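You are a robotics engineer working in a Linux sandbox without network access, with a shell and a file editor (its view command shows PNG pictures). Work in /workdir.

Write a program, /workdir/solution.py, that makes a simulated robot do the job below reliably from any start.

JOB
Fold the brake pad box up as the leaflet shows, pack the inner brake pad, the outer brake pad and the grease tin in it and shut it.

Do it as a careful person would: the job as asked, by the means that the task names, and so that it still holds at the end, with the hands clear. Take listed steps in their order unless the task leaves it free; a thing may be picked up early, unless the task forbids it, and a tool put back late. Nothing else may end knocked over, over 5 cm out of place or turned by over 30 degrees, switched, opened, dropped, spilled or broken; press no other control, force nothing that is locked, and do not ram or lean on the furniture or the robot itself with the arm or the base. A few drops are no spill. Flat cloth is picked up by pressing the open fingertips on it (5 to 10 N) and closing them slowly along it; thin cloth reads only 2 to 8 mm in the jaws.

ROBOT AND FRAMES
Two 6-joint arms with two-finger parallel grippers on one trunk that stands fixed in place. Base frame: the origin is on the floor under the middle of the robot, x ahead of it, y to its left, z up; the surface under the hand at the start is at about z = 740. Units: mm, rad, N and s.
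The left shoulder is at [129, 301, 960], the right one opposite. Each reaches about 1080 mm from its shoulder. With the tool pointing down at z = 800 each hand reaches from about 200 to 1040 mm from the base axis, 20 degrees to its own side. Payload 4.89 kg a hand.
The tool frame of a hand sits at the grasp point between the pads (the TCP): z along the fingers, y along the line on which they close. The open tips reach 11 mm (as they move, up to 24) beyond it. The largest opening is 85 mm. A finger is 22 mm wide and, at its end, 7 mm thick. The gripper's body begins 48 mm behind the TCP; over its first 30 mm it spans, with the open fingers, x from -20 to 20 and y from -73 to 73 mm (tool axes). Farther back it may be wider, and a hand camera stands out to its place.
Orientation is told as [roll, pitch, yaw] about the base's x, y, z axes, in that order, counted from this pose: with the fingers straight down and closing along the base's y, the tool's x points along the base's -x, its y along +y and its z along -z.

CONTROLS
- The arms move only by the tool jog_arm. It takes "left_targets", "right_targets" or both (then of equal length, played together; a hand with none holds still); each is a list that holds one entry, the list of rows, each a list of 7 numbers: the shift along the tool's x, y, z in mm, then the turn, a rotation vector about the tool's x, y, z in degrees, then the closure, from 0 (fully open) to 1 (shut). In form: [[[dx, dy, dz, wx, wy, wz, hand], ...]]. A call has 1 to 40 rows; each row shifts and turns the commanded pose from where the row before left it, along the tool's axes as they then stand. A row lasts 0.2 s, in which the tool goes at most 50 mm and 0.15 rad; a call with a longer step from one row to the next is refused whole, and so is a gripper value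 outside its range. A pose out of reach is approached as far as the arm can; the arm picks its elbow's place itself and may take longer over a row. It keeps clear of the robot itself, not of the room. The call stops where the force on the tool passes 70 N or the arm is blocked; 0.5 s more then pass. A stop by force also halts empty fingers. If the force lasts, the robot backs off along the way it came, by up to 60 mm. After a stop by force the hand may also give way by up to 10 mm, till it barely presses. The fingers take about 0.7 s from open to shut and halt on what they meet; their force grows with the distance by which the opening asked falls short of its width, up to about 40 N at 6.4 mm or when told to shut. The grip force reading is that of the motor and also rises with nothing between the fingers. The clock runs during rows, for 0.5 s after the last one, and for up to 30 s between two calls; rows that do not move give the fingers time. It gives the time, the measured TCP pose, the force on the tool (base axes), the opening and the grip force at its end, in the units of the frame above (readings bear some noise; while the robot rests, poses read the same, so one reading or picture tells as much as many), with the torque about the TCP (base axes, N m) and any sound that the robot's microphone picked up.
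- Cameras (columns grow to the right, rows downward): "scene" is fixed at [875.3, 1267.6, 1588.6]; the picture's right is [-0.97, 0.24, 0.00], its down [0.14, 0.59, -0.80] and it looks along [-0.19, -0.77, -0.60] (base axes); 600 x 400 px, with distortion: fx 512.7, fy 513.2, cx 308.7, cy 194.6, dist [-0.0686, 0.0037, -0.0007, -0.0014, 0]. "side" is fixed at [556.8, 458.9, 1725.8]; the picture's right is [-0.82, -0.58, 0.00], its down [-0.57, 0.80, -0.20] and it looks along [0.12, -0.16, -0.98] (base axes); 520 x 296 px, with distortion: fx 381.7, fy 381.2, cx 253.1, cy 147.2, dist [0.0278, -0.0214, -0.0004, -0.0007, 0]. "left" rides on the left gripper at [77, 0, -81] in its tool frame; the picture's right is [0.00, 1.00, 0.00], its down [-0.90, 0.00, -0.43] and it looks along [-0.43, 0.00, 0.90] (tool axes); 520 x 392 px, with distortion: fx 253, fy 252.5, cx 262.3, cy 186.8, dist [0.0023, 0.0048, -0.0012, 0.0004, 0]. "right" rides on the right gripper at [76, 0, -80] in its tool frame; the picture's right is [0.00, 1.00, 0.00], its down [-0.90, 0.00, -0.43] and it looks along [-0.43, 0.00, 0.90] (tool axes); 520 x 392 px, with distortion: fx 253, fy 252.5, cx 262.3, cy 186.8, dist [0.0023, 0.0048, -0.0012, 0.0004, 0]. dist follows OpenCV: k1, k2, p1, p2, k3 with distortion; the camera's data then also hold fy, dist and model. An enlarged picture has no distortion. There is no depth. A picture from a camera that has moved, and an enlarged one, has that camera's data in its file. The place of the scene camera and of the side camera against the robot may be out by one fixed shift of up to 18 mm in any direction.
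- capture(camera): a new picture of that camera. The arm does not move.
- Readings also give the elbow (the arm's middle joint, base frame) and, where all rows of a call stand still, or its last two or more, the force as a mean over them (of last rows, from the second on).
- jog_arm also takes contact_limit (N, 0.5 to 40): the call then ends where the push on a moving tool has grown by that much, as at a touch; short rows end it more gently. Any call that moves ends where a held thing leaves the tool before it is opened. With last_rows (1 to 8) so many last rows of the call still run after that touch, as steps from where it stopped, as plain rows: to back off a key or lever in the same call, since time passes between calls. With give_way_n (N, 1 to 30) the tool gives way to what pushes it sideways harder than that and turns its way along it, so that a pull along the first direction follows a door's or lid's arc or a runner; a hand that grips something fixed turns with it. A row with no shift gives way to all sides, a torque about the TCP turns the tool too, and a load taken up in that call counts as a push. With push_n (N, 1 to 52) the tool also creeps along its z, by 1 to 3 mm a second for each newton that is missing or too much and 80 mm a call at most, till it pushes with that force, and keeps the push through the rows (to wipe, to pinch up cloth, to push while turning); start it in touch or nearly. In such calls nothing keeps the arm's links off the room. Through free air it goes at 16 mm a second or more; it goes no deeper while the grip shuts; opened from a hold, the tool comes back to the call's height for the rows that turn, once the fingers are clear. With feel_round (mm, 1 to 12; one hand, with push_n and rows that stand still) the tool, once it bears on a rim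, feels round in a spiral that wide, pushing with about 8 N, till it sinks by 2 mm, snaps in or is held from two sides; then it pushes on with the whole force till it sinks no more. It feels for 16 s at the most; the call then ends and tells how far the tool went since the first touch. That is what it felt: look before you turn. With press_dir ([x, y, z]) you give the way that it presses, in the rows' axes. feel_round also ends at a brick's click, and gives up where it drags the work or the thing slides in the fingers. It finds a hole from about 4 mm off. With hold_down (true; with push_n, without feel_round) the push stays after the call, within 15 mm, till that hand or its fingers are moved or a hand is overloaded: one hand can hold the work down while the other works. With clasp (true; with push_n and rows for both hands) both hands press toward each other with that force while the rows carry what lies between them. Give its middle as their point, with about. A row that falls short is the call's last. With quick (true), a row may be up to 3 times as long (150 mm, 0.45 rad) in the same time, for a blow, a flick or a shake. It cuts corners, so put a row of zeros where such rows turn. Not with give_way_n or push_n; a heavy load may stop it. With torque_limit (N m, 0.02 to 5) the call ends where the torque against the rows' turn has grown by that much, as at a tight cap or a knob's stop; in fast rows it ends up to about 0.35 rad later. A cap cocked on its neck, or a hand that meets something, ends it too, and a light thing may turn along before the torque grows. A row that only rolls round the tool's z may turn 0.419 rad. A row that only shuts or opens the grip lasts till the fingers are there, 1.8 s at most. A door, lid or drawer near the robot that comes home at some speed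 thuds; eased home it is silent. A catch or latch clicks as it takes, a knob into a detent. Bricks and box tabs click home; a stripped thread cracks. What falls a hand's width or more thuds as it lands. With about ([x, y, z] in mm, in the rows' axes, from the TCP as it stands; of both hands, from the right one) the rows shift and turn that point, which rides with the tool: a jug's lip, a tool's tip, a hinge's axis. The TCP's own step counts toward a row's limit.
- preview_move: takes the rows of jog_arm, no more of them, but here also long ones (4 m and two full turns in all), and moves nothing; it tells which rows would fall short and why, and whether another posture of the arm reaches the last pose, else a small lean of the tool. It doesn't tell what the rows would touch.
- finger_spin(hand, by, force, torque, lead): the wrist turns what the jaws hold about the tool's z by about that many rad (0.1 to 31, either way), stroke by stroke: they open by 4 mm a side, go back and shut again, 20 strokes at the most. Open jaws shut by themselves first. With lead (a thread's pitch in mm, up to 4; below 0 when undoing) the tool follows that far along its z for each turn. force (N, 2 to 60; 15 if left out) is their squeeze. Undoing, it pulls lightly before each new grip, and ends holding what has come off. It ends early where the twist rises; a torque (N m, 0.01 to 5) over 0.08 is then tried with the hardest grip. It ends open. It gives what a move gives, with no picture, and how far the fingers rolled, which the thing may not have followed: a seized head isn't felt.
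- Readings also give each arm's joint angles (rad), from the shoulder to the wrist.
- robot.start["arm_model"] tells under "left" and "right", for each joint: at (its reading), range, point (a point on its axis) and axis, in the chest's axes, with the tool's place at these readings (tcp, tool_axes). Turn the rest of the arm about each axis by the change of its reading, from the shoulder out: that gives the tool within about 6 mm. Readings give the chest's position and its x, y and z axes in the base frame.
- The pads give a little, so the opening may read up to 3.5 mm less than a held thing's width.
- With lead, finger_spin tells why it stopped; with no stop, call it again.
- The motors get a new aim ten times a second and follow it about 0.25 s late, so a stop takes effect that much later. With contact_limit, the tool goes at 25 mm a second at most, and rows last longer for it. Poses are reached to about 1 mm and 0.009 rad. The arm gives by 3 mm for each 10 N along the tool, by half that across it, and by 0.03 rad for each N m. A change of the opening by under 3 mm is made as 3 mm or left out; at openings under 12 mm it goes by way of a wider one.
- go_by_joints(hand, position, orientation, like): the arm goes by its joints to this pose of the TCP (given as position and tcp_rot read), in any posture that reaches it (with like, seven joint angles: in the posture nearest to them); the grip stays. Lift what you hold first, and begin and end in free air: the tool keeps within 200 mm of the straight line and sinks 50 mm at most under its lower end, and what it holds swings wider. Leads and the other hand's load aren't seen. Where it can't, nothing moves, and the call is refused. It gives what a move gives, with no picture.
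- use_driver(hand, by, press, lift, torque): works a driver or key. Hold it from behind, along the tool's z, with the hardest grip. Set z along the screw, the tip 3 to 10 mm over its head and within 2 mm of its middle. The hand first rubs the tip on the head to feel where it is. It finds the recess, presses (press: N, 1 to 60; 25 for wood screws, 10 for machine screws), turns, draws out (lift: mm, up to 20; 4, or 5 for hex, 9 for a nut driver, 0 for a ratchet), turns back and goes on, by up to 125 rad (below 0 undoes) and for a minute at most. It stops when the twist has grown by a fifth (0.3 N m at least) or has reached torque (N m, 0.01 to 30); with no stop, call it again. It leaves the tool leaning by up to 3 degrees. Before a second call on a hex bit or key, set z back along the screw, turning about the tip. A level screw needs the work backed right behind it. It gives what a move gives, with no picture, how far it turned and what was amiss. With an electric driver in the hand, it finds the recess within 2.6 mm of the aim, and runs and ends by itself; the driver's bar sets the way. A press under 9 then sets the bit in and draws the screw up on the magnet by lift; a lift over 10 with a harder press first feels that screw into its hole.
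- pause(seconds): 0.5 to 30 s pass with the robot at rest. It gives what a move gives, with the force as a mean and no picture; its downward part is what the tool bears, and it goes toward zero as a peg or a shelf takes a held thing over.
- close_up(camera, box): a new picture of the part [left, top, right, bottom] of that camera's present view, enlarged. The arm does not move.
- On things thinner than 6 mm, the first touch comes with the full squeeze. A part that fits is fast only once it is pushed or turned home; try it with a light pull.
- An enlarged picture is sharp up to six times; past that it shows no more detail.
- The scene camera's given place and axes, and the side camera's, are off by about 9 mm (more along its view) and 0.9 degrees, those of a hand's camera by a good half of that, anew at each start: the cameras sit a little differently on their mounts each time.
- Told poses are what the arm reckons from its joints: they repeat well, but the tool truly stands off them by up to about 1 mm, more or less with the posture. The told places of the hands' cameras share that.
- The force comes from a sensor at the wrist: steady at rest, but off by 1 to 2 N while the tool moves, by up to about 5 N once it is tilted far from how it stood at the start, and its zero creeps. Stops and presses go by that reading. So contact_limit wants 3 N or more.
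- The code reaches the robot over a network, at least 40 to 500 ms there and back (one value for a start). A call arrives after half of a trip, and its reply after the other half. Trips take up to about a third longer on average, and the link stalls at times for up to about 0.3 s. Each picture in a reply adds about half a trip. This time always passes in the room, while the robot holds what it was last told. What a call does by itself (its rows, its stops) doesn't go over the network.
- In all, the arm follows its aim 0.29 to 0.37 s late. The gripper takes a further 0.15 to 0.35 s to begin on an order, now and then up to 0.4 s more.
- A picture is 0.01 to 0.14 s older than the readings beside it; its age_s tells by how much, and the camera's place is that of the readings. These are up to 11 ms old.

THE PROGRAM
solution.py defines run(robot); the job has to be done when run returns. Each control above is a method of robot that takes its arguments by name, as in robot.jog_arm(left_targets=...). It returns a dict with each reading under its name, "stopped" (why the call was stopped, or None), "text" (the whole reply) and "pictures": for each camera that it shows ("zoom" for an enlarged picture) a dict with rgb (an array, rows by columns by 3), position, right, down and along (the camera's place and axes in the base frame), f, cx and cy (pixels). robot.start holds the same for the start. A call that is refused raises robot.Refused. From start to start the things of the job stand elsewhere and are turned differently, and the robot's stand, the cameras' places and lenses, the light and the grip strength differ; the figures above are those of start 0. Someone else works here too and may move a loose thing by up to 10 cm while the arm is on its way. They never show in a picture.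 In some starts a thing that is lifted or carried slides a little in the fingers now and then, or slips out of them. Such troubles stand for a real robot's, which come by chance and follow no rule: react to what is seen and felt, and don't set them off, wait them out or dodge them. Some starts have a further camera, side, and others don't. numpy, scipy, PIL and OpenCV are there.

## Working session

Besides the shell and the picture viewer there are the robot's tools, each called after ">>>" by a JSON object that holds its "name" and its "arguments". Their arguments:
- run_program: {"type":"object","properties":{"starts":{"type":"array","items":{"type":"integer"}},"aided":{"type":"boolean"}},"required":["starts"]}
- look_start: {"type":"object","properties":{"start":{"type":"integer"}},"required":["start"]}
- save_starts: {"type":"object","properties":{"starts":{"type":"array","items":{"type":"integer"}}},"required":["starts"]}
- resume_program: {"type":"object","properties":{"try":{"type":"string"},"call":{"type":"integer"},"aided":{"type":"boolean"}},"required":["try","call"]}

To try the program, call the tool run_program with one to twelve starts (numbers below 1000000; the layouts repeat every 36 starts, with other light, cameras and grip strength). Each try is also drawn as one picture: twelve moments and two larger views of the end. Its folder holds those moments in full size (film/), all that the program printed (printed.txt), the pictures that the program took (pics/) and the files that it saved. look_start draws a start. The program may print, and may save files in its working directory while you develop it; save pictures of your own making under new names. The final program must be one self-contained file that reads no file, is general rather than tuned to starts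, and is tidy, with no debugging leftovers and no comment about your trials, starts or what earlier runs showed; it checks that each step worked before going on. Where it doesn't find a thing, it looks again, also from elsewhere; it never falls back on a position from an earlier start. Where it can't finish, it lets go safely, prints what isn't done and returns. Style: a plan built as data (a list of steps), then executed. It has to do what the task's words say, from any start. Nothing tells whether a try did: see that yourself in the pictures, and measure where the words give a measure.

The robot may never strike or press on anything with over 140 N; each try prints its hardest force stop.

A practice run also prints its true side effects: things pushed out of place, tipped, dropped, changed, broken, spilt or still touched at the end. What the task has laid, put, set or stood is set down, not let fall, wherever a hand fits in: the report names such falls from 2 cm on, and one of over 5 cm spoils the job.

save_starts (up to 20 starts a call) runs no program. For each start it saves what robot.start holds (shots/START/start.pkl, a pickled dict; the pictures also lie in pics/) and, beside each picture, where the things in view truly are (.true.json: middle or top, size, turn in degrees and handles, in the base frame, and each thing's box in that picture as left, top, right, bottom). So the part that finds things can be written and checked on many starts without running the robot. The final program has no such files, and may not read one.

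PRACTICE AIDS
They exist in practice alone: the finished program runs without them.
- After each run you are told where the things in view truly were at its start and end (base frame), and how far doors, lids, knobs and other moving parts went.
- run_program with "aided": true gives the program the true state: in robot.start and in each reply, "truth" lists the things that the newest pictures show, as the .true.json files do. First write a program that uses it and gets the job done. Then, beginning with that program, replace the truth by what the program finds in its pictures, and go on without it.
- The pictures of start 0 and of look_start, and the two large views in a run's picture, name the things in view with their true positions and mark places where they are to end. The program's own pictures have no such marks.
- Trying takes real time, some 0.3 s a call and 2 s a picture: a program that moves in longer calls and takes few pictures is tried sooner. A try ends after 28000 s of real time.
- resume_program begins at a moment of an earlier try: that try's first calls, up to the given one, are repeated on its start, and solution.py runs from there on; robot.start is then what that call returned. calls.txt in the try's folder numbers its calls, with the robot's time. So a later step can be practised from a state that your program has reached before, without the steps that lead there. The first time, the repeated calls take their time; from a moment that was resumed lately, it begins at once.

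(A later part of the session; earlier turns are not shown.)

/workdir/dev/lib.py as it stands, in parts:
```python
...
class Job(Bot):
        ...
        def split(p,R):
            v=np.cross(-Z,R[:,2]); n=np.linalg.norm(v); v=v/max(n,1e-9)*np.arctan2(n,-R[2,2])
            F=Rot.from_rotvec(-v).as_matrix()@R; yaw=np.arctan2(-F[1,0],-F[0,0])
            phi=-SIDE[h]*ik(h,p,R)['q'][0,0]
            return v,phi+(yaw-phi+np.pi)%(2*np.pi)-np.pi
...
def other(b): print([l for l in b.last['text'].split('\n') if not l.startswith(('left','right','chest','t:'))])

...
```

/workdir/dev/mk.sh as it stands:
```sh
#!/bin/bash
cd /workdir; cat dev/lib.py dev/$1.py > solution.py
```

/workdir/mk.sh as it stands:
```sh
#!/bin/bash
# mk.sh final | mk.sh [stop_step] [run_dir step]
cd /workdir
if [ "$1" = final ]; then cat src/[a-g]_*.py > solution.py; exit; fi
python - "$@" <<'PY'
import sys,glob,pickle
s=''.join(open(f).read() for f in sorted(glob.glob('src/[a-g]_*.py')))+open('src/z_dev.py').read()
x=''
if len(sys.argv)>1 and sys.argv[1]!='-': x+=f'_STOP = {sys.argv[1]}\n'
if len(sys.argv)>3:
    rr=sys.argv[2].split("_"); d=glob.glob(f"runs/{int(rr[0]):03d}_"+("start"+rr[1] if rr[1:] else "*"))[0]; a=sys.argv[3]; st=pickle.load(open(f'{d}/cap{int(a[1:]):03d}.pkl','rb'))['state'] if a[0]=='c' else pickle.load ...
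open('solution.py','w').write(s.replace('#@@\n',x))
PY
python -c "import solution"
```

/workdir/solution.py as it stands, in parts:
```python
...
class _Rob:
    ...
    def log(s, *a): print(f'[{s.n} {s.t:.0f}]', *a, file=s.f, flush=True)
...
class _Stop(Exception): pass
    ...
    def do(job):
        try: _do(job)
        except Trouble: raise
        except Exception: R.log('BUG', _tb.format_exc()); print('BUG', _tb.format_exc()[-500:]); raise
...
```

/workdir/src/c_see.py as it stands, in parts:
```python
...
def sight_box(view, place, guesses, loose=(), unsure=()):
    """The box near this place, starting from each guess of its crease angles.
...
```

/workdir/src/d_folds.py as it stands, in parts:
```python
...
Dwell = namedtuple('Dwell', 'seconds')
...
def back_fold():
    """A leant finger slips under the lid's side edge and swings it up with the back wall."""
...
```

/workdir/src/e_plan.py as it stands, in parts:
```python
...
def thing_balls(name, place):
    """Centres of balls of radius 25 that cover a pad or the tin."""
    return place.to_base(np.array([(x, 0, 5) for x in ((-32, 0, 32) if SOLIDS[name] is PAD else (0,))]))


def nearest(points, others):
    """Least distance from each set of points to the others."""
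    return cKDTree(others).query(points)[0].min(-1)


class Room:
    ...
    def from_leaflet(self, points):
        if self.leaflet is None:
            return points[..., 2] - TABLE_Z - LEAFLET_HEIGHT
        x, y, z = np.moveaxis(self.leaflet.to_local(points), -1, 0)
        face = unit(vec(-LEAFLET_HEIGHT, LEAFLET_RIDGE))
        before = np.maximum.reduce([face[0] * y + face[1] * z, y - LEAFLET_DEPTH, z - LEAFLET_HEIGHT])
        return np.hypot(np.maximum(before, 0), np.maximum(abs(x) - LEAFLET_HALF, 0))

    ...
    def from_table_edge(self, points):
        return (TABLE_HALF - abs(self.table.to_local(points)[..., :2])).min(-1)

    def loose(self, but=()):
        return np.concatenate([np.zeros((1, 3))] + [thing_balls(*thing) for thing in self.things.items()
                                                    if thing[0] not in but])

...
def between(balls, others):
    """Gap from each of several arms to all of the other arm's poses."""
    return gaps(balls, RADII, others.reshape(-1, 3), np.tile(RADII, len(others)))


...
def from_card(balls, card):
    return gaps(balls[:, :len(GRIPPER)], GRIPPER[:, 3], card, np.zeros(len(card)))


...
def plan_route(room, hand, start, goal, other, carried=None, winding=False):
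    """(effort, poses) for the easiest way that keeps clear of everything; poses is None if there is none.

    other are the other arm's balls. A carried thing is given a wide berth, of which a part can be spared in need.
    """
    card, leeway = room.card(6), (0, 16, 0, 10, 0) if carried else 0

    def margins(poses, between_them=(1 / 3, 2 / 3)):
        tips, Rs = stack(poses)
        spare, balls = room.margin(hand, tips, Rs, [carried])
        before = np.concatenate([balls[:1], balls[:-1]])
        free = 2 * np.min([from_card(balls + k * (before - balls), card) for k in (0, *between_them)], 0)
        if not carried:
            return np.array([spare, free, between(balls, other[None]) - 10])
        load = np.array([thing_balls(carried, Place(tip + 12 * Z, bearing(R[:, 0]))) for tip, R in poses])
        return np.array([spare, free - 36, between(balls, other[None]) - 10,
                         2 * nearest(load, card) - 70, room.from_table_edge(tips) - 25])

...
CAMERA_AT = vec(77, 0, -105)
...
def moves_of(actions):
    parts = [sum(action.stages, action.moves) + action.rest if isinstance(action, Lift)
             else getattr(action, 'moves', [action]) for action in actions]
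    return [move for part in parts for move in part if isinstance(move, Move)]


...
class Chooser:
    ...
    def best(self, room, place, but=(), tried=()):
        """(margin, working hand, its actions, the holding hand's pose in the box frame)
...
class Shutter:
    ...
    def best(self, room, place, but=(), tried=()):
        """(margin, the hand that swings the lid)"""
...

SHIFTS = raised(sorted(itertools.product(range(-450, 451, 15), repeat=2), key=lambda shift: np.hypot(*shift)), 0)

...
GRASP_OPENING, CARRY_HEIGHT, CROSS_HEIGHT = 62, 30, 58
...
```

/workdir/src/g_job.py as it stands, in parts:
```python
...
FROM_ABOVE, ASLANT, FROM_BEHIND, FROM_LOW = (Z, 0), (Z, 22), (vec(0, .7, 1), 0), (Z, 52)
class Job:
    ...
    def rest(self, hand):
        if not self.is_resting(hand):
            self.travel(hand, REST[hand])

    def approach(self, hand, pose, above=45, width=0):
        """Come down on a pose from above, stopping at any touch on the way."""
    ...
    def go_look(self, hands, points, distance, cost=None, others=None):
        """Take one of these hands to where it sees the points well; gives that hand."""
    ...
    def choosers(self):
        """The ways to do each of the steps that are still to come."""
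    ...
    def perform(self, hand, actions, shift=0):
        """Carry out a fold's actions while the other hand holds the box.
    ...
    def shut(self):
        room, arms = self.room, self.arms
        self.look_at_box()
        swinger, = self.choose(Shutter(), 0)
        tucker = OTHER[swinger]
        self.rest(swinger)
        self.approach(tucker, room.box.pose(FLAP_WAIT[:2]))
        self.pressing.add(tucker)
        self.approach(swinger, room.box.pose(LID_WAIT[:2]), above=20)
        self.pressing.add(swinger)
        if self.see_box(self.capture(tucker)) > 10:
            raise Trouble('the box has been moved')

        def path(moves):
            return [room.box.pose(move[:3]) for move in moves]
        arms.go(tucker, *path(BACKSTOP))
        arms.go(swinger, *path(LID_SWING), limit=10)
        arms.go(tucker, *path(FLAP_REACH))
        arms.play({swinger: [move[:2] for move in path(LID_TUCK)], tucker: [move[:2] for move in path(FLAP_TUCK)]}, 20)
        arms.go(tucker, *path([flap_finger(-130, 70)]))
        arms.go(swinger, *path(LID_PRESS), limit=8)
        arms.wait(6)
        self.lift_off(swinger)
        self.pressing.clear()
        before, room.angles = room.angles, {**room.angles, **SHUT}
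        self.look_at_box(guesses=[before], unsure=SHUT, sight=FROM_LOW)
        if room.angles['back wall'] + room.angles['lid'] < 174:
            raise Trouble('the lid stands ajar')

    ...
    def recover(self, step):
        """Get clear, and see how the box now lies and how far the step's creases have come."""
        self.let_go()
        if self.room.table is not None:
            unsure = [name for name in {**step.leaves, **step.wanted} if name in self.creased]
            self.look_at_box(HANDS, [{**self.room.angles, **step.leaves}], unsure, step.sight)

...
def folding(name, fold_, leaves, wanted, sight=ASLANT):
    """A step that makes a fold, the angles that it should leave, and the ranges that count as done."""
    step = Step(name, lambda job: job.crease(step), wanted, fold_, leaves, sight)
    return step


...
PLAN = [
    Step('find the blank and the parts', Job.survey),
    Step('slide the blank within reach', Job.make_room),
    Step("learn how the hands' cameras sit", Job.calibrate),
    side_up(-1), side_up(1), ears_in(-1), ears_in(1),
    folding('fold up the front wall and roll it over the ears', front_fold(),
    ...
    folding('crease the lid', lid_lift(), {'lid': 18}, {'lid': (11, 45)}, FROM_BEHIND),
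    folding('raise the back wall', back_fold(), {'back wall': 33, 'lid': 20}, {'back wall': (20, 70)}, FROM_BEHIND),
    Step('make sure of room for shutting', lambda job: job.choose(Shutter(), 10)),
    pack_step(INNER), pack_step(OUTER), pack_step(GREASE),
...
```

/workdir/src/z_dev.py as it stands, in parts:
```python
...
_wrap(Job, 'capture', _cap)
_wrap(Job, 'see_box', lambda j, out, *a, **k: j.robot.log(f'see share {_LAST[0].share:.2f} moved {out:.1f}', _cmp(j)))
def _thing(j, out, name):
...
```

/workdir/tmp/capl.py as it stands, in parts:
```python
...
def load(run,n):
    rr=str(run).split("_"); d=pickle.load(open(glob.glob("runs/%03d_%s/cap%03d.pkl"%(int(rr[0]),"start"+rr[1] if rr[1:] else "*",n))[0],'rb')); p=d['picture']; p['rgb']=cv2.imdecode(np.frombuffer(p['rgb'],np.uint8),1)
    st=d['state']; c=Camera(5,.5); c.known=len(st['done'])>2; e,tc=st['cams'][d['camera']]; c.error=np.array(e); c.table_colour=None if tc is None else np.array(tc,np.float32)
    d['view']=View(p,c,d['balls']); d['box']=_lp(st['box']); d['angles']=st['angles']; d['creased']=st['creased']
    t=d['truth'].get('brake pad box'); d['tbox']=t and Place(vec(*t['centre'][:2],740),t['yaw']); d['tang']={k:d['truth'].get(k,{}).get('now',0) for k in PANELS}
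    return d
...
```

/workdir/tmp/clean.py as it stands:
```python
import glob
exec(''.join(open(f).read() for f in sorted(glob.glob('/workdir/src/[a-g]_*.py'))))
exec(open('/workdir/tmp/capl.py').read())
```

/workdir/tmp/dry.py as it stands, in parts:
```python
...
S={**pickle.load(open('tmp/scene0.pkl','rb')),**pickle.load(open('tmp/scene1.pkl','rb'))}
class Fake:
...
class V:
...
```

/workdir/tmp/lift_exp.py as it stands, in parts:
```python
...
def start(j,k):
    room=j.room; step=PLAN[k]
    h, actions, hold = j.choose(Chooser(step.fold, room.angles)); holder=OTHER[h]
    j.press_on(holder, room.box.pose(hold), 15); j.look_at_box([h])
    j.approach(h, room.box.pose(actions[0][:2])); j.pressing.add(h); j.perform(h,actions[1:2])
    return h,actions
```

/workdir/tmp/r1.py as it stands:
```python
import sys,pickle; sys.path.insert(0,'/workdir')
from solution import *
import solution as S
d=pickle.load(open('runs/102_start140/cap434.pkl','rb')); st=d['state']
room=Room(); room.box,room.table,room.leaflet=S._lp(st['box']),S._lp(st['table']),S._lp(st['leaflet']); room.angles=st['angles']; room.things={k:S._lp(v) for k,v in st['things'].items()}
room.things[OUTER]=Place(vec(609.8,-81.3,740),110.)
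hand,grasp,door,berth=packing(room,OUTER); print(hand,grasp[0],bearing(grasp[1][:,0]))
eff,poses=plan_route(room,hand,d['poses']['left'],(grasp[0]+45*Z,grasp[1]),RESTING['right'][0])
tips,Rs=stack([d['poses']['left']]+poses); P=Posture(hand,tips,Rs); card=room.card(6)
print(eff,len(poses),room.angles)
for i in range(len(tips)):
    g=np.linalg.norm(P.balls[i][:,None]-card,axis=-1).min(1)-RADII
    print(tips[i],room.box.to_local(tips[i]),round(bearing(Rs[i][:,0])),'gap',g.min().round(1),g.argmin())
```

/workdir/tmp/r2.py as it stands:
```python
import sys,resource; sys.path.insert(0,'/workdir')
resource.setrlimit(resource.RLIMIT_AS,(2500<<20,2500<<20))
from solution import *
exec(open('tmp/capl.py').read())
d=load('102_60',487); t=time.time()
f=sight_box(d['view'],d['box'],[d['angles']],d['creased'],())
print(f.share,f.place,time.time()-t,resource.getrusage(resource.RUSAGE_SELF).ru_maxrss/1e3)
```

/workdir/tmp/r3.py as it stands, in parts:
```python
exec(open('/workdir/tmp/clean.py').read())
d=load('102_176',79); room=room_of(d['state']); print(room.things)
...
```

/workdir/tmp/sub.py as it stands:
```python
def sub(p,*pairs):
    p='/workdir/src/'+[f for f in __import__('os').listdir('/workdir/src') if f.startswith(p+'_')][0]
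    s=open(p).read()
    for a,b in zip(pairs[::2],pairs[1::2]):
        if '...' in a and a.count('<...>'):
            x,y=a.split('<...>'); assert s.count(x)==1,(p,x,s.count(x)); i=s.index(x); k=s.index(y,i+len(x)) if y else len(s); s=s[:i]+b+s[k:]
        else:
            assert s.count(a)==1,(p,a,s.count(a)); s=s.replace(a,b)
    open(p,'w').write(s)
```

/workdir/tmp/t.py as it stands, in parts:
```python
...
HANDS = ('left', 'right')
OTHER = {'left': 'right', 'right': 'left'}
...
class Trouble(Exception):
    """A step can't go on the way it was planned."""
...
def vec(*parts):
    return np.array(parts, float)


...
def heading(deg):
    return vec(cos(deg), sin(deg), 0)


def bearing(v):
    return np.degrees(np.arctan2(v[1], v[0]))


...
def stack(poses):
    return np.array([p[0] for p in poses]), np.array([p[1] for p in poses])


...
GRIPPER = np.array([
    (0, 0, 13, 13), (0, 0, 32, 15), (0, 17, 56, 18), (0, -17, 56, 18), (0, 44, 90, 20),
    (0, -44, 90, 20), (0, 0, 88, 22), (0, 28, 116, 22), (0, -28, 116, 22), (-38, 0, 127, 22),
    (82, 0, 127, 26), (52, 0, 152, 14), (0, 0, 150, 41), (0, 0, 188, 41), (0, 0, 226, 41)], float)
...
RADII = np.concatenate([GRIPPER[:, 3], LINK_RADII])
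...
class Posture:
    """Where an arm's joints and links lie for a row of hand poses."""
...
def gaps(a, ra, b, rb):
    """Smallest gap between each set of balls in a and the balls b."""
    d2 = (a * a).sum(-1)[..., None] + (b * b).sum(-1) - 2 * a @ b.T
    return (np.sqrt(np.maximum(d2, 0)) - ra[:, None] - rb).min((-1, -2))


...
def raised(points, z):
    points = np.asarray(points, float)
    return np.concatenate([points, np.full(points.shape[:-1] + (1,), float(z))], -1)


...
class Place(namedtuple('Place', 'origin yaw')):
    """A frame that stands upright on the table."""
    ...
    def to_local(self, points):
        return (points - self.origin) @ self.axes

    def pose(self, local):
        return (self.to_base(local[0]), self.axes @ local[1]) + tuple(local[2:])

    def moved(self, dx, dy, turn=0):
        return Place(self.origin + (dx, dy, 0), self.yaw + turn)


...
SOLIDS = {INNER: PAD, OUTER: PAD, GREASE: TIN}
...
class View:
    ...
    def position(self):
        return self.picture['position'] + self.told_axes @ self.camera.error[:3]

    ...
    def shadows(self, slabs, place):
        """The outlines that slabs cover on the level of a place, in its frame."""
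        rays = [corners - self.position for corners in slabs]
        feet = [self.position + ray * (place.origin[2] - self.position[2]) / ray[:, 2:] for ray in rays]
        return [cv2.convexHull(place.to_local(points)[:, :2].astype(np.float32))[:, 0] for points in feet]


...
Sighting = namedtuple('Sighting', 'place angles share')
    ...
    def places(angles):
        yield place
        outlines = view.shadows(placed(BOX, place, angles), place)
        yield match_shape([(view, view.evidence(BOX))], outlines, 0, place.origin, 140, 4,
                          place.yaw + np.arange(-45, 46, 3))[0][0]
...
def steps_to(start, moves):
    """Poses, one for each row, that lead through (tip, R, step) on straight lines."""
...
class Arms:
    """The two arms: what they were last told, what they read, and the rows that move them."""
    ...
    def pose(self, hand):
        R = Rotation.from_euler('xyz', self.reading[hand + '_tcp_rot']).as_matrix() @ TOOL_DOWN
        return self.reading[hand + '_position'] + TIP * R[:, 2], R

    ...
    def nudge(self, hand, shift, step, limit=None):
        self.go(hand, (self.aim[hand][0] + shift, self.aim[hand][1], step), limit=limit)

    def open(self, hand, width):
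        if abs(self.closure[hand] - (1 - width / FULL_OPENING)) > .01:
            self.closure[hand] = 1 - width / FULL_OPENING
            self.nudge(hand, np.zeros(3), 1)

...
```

View /workdir/tmp/a.png

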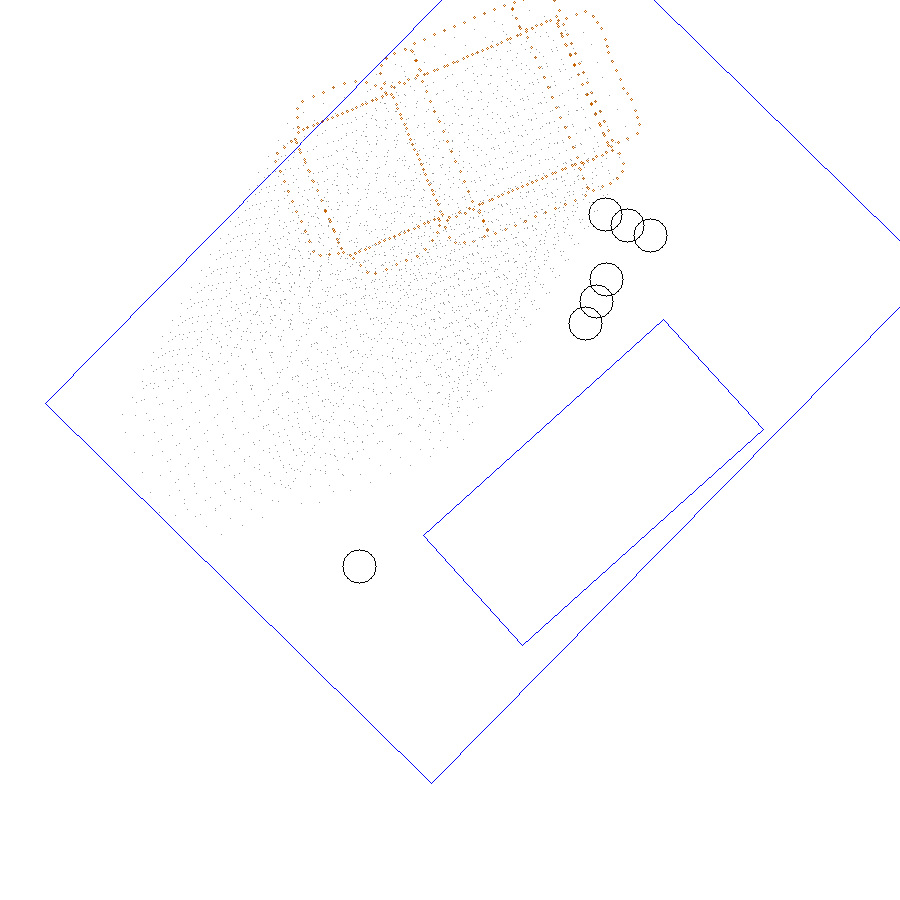

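```bash
cd /workdir; cat tmp/two.sh; cat tmp/dry.py; tail -5 tmp/dry.out | cut -c1-200
```

```text
#!/bin/bash
cd /workdir; cat src/[a-$2]_*.py tmp/$1.py > tmp/t.py; export OMP_NUM_THREADS=1; (python tmp/t.py 0 > tmp/o0.txt 2>&1 & python tmp/t.py 1 > tmp/o1.txt 2>&1; wait); grep -hv '^[0-9]' tmp/o0.txt tmp/o1.txt; grep -h '^[0-9]' tmp/o0.txt tmp/o1.txt | sort -s -n -k1,1
import pickle,sys,time,traceback
sys.path.insert(0,'tmp'); from lay import L
np.set_printoptions(suppress=True,precision=0)
S={**pickle.load(open('tmp/scene0.pkl','rb')),**pickle.load(open('tmp/scene1.pkl','rb'))}
class Fake:
    class Refused(Exception): pass
    def __init__(s,st):
        s.start=st; s.r=dict(st,stopped=None,text=''); s.t=0; s.calls=0
        s.p={h:(np.array(st[h+'_position']),Rotation.from_euler('xyz',st[h+'_tcp_rot']).as_matrix()@TOOL_DOWN) for h in HANDS}
    def jog_arm(s,contact_limit=None,**kw):
        s.calls+=1; s.t+=.8
        for k,rows in kw.items():
            h=k[:-8]; p,R=s.p[h]; assert len(rows[0])<=40
            for r in rows[0]:
                r=np.array(r); assert np.linalg.norm(r[:3])<=50 and np.linalg.norm(r[3:6])<8.59,r
                p,R=p+R@r[:3],R@spin(r[3:6]); s.t+=max(.2,np.linalg.norm(r[:3])/25*bool(contact_limit))/len(kw)
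            s.p[h]=p,R; s.r[h+'_position']=list(p); s.r[h+'_tcp_rot']=Rotation.from_matrix(R@TOOL_DOWN).as_euler('xyz')
            s.r[h+'_grip_width']=max(45,85.2*(1-r[6]))
        return s.r
    def pause(s,seconds): s.t+=seconds; return s.r
class V:
    def __init__(s,p): s.position=p
class Dry(Job):
    def capture(s,h): s.pics+=1; t,R=s.arms.pose(h); return V(t+R@CAMERA_AT)
    def see_box(s,v,g=(),u=(),l=0): return 0
    def lift_edge(s,h,l): s.perform(h,l.moves+l.rise+l.rest); return 0
    def shove(s,h,e,sh): s.arms.clicks=2
    def survey(s):
        b,tb,_,lf=S[s.n]; s.room.box,s.room.table,s.room.leaflet=Place(*b),Place(*tb),Place(*lf)
        for n in SOLIDS: s.room.things[n]=Place(vec(*L[s.n][n]['centre'][:2],740),L[s.n][n]['yaw'])
    def look_at_thing(s,name):
        m=s.room.things[name].origin; s.pics+=2; s.go_look(HANDS,m+raised([66*heading(t)[:2] for t in range(0,360,45)],0),220)
    def press_on(s,hand,pose,force):
        s.approach(hand,(pose[0]+6*Z,pose[1]),above=50); s.pressing.add(hand); s.arms.nudge(hand,-6*Z,4)
    def follow(s,hand,poses):
        if poses and hand in s.held: s.log.append(f"^{max(p[0][2] for p in poses)-740:.0f}/{len(poses)}")
        if poses and hand in s.held and max(p[0][2] for p in poses)>790:
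            global KO; KO=np.array([p[0] for p in poses]); draw(s); pickle.dump((s.room.__dict__,hand,s.arms.aim[hand],poses[-1],s.arms.posture(OTHER[hand]).balls[0],s.held[hand]),open(f'tmp/hi{s.n}.pkl','wb'))
        Job.follow(s,hand,poses)
    def slide(s,c,places,f):
        s.log.append(f"{'box' if f>=15 else 'pad' if f==9 else 'tin'}{''.join(h[0] for h in c)}:{np.linalg.norm(places[-1].origin-places[0].origin):.0f}/{places[-1].yaw-places[0].yaw:.0f}"); Job.slide(s,c,places,f)
Arms.settle=lambda *a,**k: np.zeros(3)
Press=lambda *a: Dwell(a[3])
fit_outline=lambda views,place,angles,**k: Sighting(place,angles,1)
sight_thing=lambda v,s,p:(p,1)
ims=[]; ts=clearing; KO=np.zeros((1,3))
def clearing(room,name,keep_off):
    global KO; KO=keep_off; w=ts(room,name,keep_off); j.log.append(f'{name[0]}>{w[0][0]}{np.linalg.norm(w[1][0]-w[2][0]):.0f}'); return w
def draw(j):
    r=j.room; im=np.full((450,450,3),255,'u1'); px=lambda P:np.stack([(P[...,0]-150)/2.6,450-(P[...,1]+500)/2.6],-1).round().astype('i4')
    for p in px(KO): cv2.circle(im,tuple(map(int,p)),3,(0,0,255))
    cv2.polylines(im,[px(r.table.to_base(raised(TABLE_HALF*np.array([(-1,-1),(1,-1),(1,1),(-1,1)]),0))),px(r.leaflet.to_base(LEAFLET_CORNERS[[0,2,5,3]]))],True,(255,0,0))
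    for p in px(r.card()): cv2.circle(im,tuple(map(int,p)),1,(0,100,200))
    for p in px(r.loose()): cv2.circle(im,tuple(map(int,p)),9,0)
    cv2.putText(im,str(j.n),(5,20),0,.6,0); ims.append(im); cv2.imwrite('tmp/a.png',np.hstack(ims))
for n in ([int(a) for a in sys.argv[2:]] or range(int(sys.argv[1]),36,2)):
    r=Fake(pickle.load(open(f'shots/{n}/start.pkl','rb'))); j=Dry(r); j.n=n; j.log=[]; j.pics=0; t0=time.time()
    for step in PLAN:
        j.tried.clear()
        if step.fold: j.room.box=j.room.box.moved(1.6,0)
        try: j.survey() if step is PLAN[0] else step.do(j)
        except Trouble as e:
            j.log.append(f'FAIL {step.name}: {e} @{[f.name for f in traceback.extract_tb(e.__traceback__)][1:]}'); draw(j); break
        j.done.append(step.name)
        if step is PLAN[1]: j.log.append(f"at {j.room.box.origin[:2]} {j.room.box.yaw:.0f} m{min(c.best(j.room,j.room.box)[0] for c in j.choosers()):.0f}")
    print(n,*j.log,f'| {r.t:.0f}s {r.calls}c {j.pics}p cpu {time.time()-t0:.0f}',flush=True)
31 boxl:129/0 boxlr:0/18 at [ 611. -118.] 109 m25 boxl:24/0 ^30/7 ^30/8 ^30/4 | 960s 293c 44p cpu 17
32 o>l462 ^29/11 g>l450 ^29/11 padl:15/0 i>l47 ^29/12 boxl:202/0 boxl:192/0 boxl:54/0 at [623. 184.] 113 m14 ^30/6 ^30/20 ^30/8 | 1052s 338c 52p cpu 55
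33 boxl:107/0 at [607. 189.] 125 m19 padl:120/0 ^30/9 ^30/6 ^30/2 | 897s 279c 44p cpu 21
34 g>l151 ^29/4 boxl:192/0 boxl:87/0 at [579. 136.] 162 m25 ^30/6 ^30/11 ^30/10 | 955s 295c 45p cpu 21
35 o>l91 ^29/3 g>l291 ^29/8 boxl:140/0 at [554. 186.] 308 m24 padl:60/0 ^30/12 ^30/12 ^30/4 | 955s 303c 48p cpu 26
```

```bash
cd /workdir; sed -n 205,222p src/c_see.py; cat > tmp/r4.py <<'E'
exec(open('/workdir/tmp/clean.py').read())
import re
for f in sorted(glob.glob('runs/102_*/log.txt')+glob.glob('runs/091_*/log.txt')):
    L=open(f).read().split('\n'); k=[i for i,l in enumerate(L) if '===== 13' in l]
    if not k: continue
    l=[l for l in L[:k[0]] if 'see share' in l][-1]; n=int(re.match(r'\[(\d+)',l)[1]); run=f.split('/')[1].replace('_start','_')
    d=load(run,n); un=['back wall']
    a=sight_box(d['view'],d['box'],[d['angles']],d['creased'],un).angles
    b=sight_box(d['view'],d['box'],[d['angles']],d['creased'],un+['lid']).angles
    print(run,*[f"{x['back wall']:.0f}+{x['lid']:.0f}+{x['flap']:.0f} " for x in (a,b,d['tang'])])
E
python tmp/r4.py
```

```text
            rough = fit_outline([view], start, guess_angles(view, start, angles, unsure), reaches=(12, 5)).place
            found = fit_outline([view], rough, guess_angles(view, rough, angles, unsure), loose, reaches=(7, 4, 3))
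            best = max(best, found, key=lambda sighting: sighting.share)
            if best.share > .85:
                return best
    return best


def find_blank(views):
    return match_shape([(view, view.evidence(BOX) - .5 * view.seen * (view.warmth < .55)) for view in views],
                       [panel.outline for panel in PANELS.values()], CARD, vec(700, 100, TABLE_Z), 560, 8,
                       range(0, 360, 4))[0]


TABLE_HALF = vec(465, 352)


def find_table(views, blank):
091_104 24+30+54  24+30+54  30+23+51 
091_39 28+26+52  28+26+52  31+23+50 
091_43 26+28+54  26+28+54  30+22+51 
091_44 23+31+51  23+31+51  30+22+50 
091_45 24+29+52  24+29+52  30+22+50 
091_49 26+27+51  26+27+51  30+22+51 
091_50 28+26+50  28+26+50  31+23+50 
091_51 26+30+42  26+30+42  28+27+44 
091_52 28+25+52  28+25+52  30+23+50 
091_53 29+24+50  29+24+50  31+22+50 
091_54 29+24+52  29+24+52  31+22+51 
102_118 28+26+51  28+26+51  31+22+50 
102_140 28+26+53  28+26+53  32+21+51 
102_154 30+23+51  30+23+51  32+21+51 
102_55 24+29+54  24+29+54  31+21+52 
102_56 28+24+53  28+24+53  31+22+49 
102_57 32+20+53  32+20+53  30+23+50 
102_58 25+28+51  25+28+51  31+21+50 
102_60 26+28+53  26+28+53  31+22+51 
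102_61 31+23+53  31+23+53  32+22+51 
102_63 24+31+51  24+31+51  27+27+44 
102_64 29+24+47  29+24+47  31+22+51 
```

```bash
cd /workdir/tmp; python - <<'E'
from sub import sub
sub('c', """        feet = [self.position + ray * (place.origin[2] - self.position[2]) / ray[:, 2:] for ray in rays]
        return [cv2.convexHull(place.to_local(points)[:, :2].astype(np.float32))[:, 0] for points in feet]
""", """        feet = [self.position + ray * (place.origin[2] - self.position[2]) / ray[:, 2:].clip(None, -1) for ray in rays]
        return [cv2.convexHull(place.to_local(points)[:, :2].clip(-500, 500).astype(np.float32))[:, 0] for points in feet]
""")
sub('g', """    folding('raise the back wall', back_fold(), {'back wall': 33, 'lid': 20}, {'back wall': (20, 70)}, FROM_BEHIND),
""", """    folding('raise the back wall', back_fold(), {'back wall': 32, 'lid': 22},
            {'back wall': (18, 70), 'lid': (5, 60)}, FROM_BEHIND),
""")
sub('e', """    return gaps(balls[:, :len(GRIPPER)], GRIPPER[:, 3], card, np.zeros(len(card)))
""", """    \"\"\"Gap from the gripper and the wrist of each of several arms to the card.\"\"\"
    low = balls[:, :len(GRIPPER) + 5]
    return gaps(low, RADII[:low.shape[1]], card, np.zeros(len(card)))
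""", """    other are the other arm's balls. A carried thing is given a wide berth, of which a part can be spared in need.
    \"\"\"
    card, leeway = room.card(6), (0, 16, 0, 10, 0) if carried else 0
""", """    other are the other arm's balls. The card is given a wide berth, of which a part can be spared in need.
    \"\"\"
    card, leeway = room.card(6), (0, 16, 0, 10, 0) if carried else (0, 44, 0)
""", "return np.array([spare, free, between(balls, other[None]) - 10])", "return np.array([spare, free - 50, between(balls, other[None]) - 10])",
"SHIFTS = raised(sorted(itertools.product(range(-450, 451, 15), repeat=2), key=lambda shift: np.hypot(*shift)), 0)",
"SHIFTS = raised(sorted(itertools.product(range(-750, 751, 15), repeat=2), key=lambda shift: np.hypot(*shift)), 0)")
E
cd ..; sed -i '1,3d' tmp/r2.py; sed -i "1i exec(open('/workdir/tmp/clean.py').read()); import resource" tmp/r2.py; head -3 tmp/r2.py;  python tmp/r2.py; python tmp/r3.py; sed -i '1,3d' tmp/r1.py; sed -i "1i exec(open('/workdir/tmp/clean.py').read()); d=load('102_140',434); st=d['state']" tmp/r1.py; sed -i 's/S\._lp/_lp/g' tmp/r1.py; python tmp/r1.py | tail -22
```

```text
exec(open('/workdir/tmp/clean.py').read()); import resource
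exec(open('tmp/capl.py').read())
d=load('102_60',487); t=time.time()
0.8833333333333333 Place(origin=array([638.7, 164.8, 740. ]), yaw=np.float64(117.03448994193595)) 0.535921573638916 140.796
{'inner brake pad': Place(origin=array([965.6, 377.7, 740. ]), yaw=155.0), 'outer brake pad': Place(origin=array([924.6, 278.7, 740. ]), yaw=65.0), 'grease tin': Place(origin=array([616.6, -65.3, 740. ]), yaw=59.99999999999999)}
Place(origin=array([599.3, 175.2, 740. ]), yaw=112.8676089014629)
inner brake pad 224.33539121322787 11.483685178048558 20.69060877552465
outer brake pad 145.17877680754142 54.79398106772403 25.0
grease tin 102.18979036111827 97.26984316288005 25.0
left 20.69060877552465 155.0
    15 [ 680.6 -177.3  739. ] 155 16.0
    14 [ 665.6 -147.3  739. ] -160 15.0
    14 [ 680.6 -177.3  739. ] 110 21.45519394954458
    9 [ 710.6 -192.3  739. ] -115 20.0
    0 [ 650.6 -132.3  739. ] -160 15.0
    -2 [ 620.6 -147.3  739. ] 155 15.0
    -6 [545.6 -72.3 739. ] 110 14.0
    -10 [ 665.6 -117.3  739. ] -115 15.247812026189662
    -12 [ 665.6 -177.3  739. ] 65 17.18042317479731
    -16 [ 665.6 -117.3  739. ] 65 16.703008360225777
left 20.69060877552465 -24.999999999999986
    9 [ 665.6 -177.3  739. ] -70 16.84746856205682
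    9 [ 710.6 -192.3  739. ] -115 20.0
    -6 [545.6 -72.3 739. ] -70 14.0
    -8 [ 635.6 -177.3  739. ] -25 49.92101162164858
    -8 [ 650.6 -192.3  739. ] -25 51.373085374509664
    -10 [ 665.6 -117.3  739. ] -115 16.703008360225752
    -10 [ 650.6 -162.3  739. ] 20 51.02967215298152
    -12 [ 665.6 -177.3  739. ] 65 36.01918247876566
    -16 [ 665.6 -117.3  739. ] 65 37.31002293825762
    -22 [ 680.6 -177.3  739. ] 20 532.5446717221347
right -582.037886603101 155.0
right -582.037886603101 -24.999999999999986
left [609.8 -81.3 739. ] 110.0
16.0 16 {'floor': 0.0, 'front wall': 89.17870827484295, 'wall top': 90.0, 'inner wall': 90.0, 'back wall': 28.10975205112664, 'lid': 20.0, 'flap': 52.795894278078585, 'left side': 91.34396255243452, 'left front ear': 86.68420669968265, 'left back ear': 87.0, 'left wing': 94.57421032756818, 'right side': 94.23030751943915, 'right front ear': 87.08054155716161, 'right back ear': 87.35123389117678, 'right wing': 95.20363720555952}
[ 379.2  450.4 1078.9] [319.7 172.4 338.9] -180 gap 257.6 34
[ 406.9  423.  1060.5] [285.1 154.4 320.5] 176 gap 269.5 34
[ 434.6  395.5 1042. ] [250.5 136.4 302. ] 171 gap 235.9 0
[ 462.3  368.  1023.6] [215.8 118.4 283.6] 167 gap 205.5 0
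[ 490.   340.5 1005.2] [181.2 100.4 265.2] 163 gap 176.7 0
[517.7 313.1 986.7] [146.6  82.4 246.7] 158 gap 153.2 0
[545.4 285.6 968.3] [112.   64.4 228.3] 154 gap 138.7 0
[573.1 258.1 949.9] [ 77.4  46.5 209.9] 149 gap 135.7 0
[600.8 230.7 931.5] [ 42.8  28.5 191.5] 145 gap 142.1 0
[601.9 191.7 913. ] [  5.3  39.3 173. ] 141 gap 138.3 0
[603.1 152.7 894.6] [-32.2  50.1 154.6] 136 gap 107.6 0
[604.2 113.7 876.2] [-69.6  61.  136.2] 132 gap 76.8 0
[605.3  74.7 857.7] [-107.1   71.8  117.7] 128 gap 58.9 0
[606.4  35.7 839.3] [-144.6   82.6   99.3] 123 gap 64.0 0
[607.6  -3.3 820.9] [-182.1   93.5   80.9] 119 gap 71.2 10
[608.7 -42.3 802.4] [-219.6  104.3   62.4] 114 gap 68.6 10
[609.8 -81.3 784. ] [-257.   115.1   44. ] 110 gap 83.2 10
```

```bash
cd /workdir; python - <<'E'
s=open('tmp/dry.py').read()
head=s[:s.index('class Dry(Job):')]
body='''
class Dry(Job):
    def capture(s,h): s.pics+=1; t,R=s.arms.pose(h); return V(t+R@CAMERA_AT)
    def see_box(s,v,g=(),u=(),l=0): return 0
    def lift_edge(s,h,l): s.perform(h,moves_of([l])); return 0
    def shove(s,h,e,sh): s.arms.clicks=2
    def seat(s,h,st,sh): s.perform(h,st,sh)
    def survey(s):
        b,tb,_,lf=S[s.n]; g=s.rng; s.room.box,s.room.table,s.room.leaflet=[Place(*p).moved(*g.normal(size=3)*k) for p,k in ((b,(2,2,.2)),(tb,(4,4,.3)),(lf,(4,4,.7)))]
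        for n in SOLIDS: s.room.things[n]=Place(vec(*L[s.n][n]['centre'][:2],740),L[s.n][n]['yaw']).moved(*g.normal(size=3)*2)
    def look_at_thing(s,name):
        m=s.room.things[name].origin; s.pics+=2; s.go_look(HANDS,m+raised([66*heading(t)[:2] for t in range(0,360,45)],0),220)
    def press_on(s,hand,pose,force):
        s.approach(hand,(pose[0]+6*Z,pose[1]),above=50); s.pressing.add(hand); s.arms.nudge(hand,-6*Z,4)
    def pick_up(s,name,hand,grasp):
        r=s.room
        if s.moves and s.rng.random()<.35:
            for _ in range(30):
                p=r.things[name].moved(*(s.rng.uniform(40,100)*heading(s.rng.uniform(0,360)))[:2],s.rng.uniform(-30,30))
                b=thing_balls(name,p)[None]
                if min(nearest(b,r.card())[0]-28,nearest(b,r.loose([name]))[0]-50,r.from_leaflet(b).min()-30,r.from_table_edge(b).min()-30)>0:
                    s.moves-=1; s.rest(OTHER[hand]); s.approach(hand,grasp,width=GRASP_OPENING); r.things[name]=p; s.log.append(f'MOVED:{name[0]}'); raise Trouble('moved')
        Job.pick_up(s,name,hand,grasp)
    def follow(s,hand,poses):
        if poses:
            P=Posture(hand,*stack(steps_to(s.arms.aim[hand],[(*p,12) for p in poses])));  g=from_card(P.balls,s.room.card(6))
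            if g.min()<min(g[0],g[-1],18)-2: s.log.append(f'gap{g.min():.0f}@{len(s.done)}')
        if poses and hand in s.held:
            top=max(p[0][2] for p in poses)-740
            if top>35: s.log.append(f"^{top:.0f}/{len(poses)}")
            if s.slips and s.rng.random()<.3:
                s.slips-=1; k=s.rng.integers(len(poses)); Job.follow(s,hand,poses[:k+1]); name=s.held.pop(hand); t,R=poses[k]
                s.room.things[name]=Place(t*(1,1,0)+740*Z,bearing(R[:,0])).moved(*s.rng.normal(size=3)*(5,5,8)); s.log.append(f'SLIP:{name[0]}'); raise Trouble('slip')
        Job.follow(s,hand,poses)
    def slide(s,c,places,f):
        s.log.append(f"{'box' if f>=15 else 'pad' if f==9 else 'tin'}{''.join(h[0] for h in c)}:{np.linalg.norm(places[-1].origin-places[0].origin):.0f}/{places[-1].yaw-places[0].yaw:.0f}"); Job.slide(s,c,places,f)
    def slide_box(s,places,turning):
        Job.slide_box(s,places,turning); s.room.box=s.room.box.moved(*s.rng.normal(size=3)*(4,4,2))
Arms.settle=lambda *a,**k: np.zeros(3)
Press=lambda *a: Dwell(a[3])
fit_outline=lambda views,place,angles,**k: Sighting(place,angles,1)
sight_thing=lambda v,s,p:(p,1)
ts=clearing
def clearing(room,name,keep_off):
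    w=ts(room,name,keep_off); j.log.append(f'{name[0]}>{w[0][0]}{np.linalg.norm(w[1][0]-w[2][0]):.0f}'); return w
for n in ([int(a) for a in sys.argv[2:]] or range(int(sys.argv[1])+BASE,BASE+36,2)):
    r=Fake(pickle.load(open(f'shots/{n%36}/start.pkl','rb'))); j=Dry(r); j.n=n%36; j.log=[]; j.pics=0; t0=time.time(); j.rng=np.random.default_rng(n); j.moves=1; j.slips=1
    for step in PLAN:
        j.tried.clear(); bad=0; trouble=False
        if step.fold: j.room.box=j.room.box.moved(*j.rng.normal(size=3)*(2,2,.4))
        while bad<3:
            try:
                if trouble: j.recover(step)
                j.survey() if step is PLAN[0] else step.do(j); break
            except Trouble as e:
                trouble=True
                if str(e) not in ('moved','slip'):
                    bad+=1; j.log.append(f'[{step.name}: {e}]' if bad<3 else f'FAIL @{[f.name for f in traceback.extract_tb(e.__traceback__)][1:]}')
                    if bad==1: pickle.dump((j.room.__dict__,j.done,j.packed,j.held,j.arms.aim),open(f'tmp/fz/{n}.pkl','wb'))
        if bad==3: break
        j.done.append(step.name)
        if step is PLAN[1]: j.log.append(f"m{min(c.best(j.room,j.room.box)[0] for c in j.choosers()):.0f}")
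    print(n,*j.log,f'| {r.t:.0f}s cpu {time.time()-t0:.0f}',flush=True)
'''
open('tmp/fuzz.py','w').write(head.replace("S={**","import os; BASE=int(os.environ.get('BASE',0))\nS={**")+body)
E
mkdir -p tmp/fz; time BASE=0 tmp/two.sh fuzz g > tmp/fuzz0.out; cut -c1-260 tmp/fuzz0.out
```

```text
0 o>l106 MOVED:o g>l225 boxl:175/0 g>l96 boxlr:0/54 m16 boxl:87/0 SLIP:o ^70/12 | 993s cpu 47
1 o>l379 MOVED:o o>l340 boxl:208/0 g>l302 boxl:107/0 m23 SLIP:i | 963s cpu 26
2 o>l296 SLIP:o o>l162 MOVED:o o>l90 g>l275 boxl:208/0 boxl:99/0 m12 padl:105/0 | 1043s cpu 49
3 boxl:48/0 m21 padl:105/0 SLIP:i padl:34/0 padl:54/0 MOVED:o padl:21/0 | 1019s cpu 16
4 boxl:140/0 m23 MOVED:o | 894s cpu 12
5 boxlr:0/36 m23 padr:124/0 tinr:30/0 | 943s cpu 16
6 boxl:170/0 m21 padr:54/0 SLIP:i | 938s cpu 14
7 o>l165 boxl:204/0 m23 padl:105/0 MOVED:i padl:30/0 | 946s cpu 19
8 g>l91 o>l274 SLIP:o boxl:122/0 boxlr:0/-18 m14 | 934s cpu 39
9 g>r95 MOVED:g g>l138 boxl:76/0 boxlr:0/36 m23 padr:76/0 SLIP:i ^70/12 | 1012s cpu 31
10 boxl:96/0 boxlr:0/18 m23 MOVED:g | 946s cpu 17
11 o>l229 g>l285 SLIP:g g>l165 MOVED:g g>l95 boxl:201/0 boxl:175/0 m11 | 998s cpu 47
12 boxl:175/0 boxlr:0/-18 m23 padr:75/0 SLIP:g | 1002s cpu 24
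13 i>r405 MOVED:i o>r211 g>r223 boxl:208/0 boxl:152/0 m23 SLIP:i | 997s cpu 26
14 o>r171 SLIP:o boxl:187/0 boxl:48/0 m23 padl:81/0 | 946s cpu 21
15 g>l91 MOVED:g boxl:54/0 boxl:54/0 boxl:54/0 boxlr:0/36 m18 padl:45/0 SLIP:o | 972s cpu 47
16 o>l396 SLIP:o g>l200 padl:54/0 i>l0 boxl:199/0 boxl:102/0 m23 MOVED:g | 1037s cpu 36
17 boxl:202/0 boxl:87/0 m23 padl:47/0 SLIP:i MOVED:i | 948s cpu 19
18 boxl:187/0 boxlr:0/-18 m23 MOVED:i padl:15/0 | 929s cpu 22
19 boxl:170/0 boxlr:0/-18 m23 padl:62/0 SLIP:i MOVED:i | 967s cpu 21
20 o>l242 MOVED:o g>l151 o>l309 SLIP:o padl:30/0 o>l181 boxl:194/0 boxl:136/0 m22 | 999s cpu 45
21 o>l342 g>l233 boxl:197/0 boxl:204/0 m23 padl:45/0 MOVED:i SLIP:g | 1074s cpu 32
22 o>r242 boxl:175/0 m23 | 931s cpu 15
23 boxlr:0/18 m23 padr:258/0 MOVED:i | 944s cpu 19
24 o>l138 MOVED:o boxl:206/0 g>l76 boxl:48/0 boxlr:0/18 m23 padl:75/0 SLIP:o | 1007s cpu 31
25 o>l204 MOVED:o o>l255 g>l181 boxl:200/0 boxl:187/0 m23 padl:30/0 SLIP:i | 995s cpu 31
26 g>l91 MOVED:g o>l250 SLIP:o boxl:154/0 g>l135 boxl:34/0 m10 boxl:189/0 padl:75/0 | 1006s cpu 36
27 boxl:170/0 boxlr:0/18 m21 padr:64/0 MOVED:i padr:54/0 SLIP:i padr:15/0 padr:45/0 | 1040s cpu 19
28 boxl:144/0 boxl:24/0 m23 MOVED:g | 951s cpu 16
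29 boxl:87/0 m23 padl:142/0 MOVED:o padl:106/0 | 927s cpu 19
30 i>l302 g>l208 MOVED:g g>l288 boxl:203/0 boxl:76/0 m18 | 955s cpu 38
31 boxl:129/0 boxlr:0/18 boxl:24/0 m16 | 966s cpu 20
32 o>l462 MOVED:o o>l399 SLIP:o o>l312 g>l450 padl:15/0 i>l15 boxl:202/0 boxl:192/0 boxl:87/0 m17 | 1066s cpu 52
33 boxl:107/0 m23 padl:120/0 MOVED:i SLIP:o | 909s cpu 19
34 g>l121 MOVED:g g>l76 SLIP:g boxl:190/0 boxl:87/0 m23 | 979s cpu 23
35 o>l62 MOVED:o boxl:136/0 g>l244 SLIP:g g>l159 boxl:48/0 m23 padl:60/0 | 980s cpu 28
real	8m59.314s
user	15m17.773s
sys	1m2.599s
```

```bash
cd /workdir; ./mk.sh; (for b in 36 72 108; do BASE=$b tmp/two.sh fuzz g > tmp/fuzz$b.out; done) > /dev/null 2>&1 &
```

```text
(no output)
```

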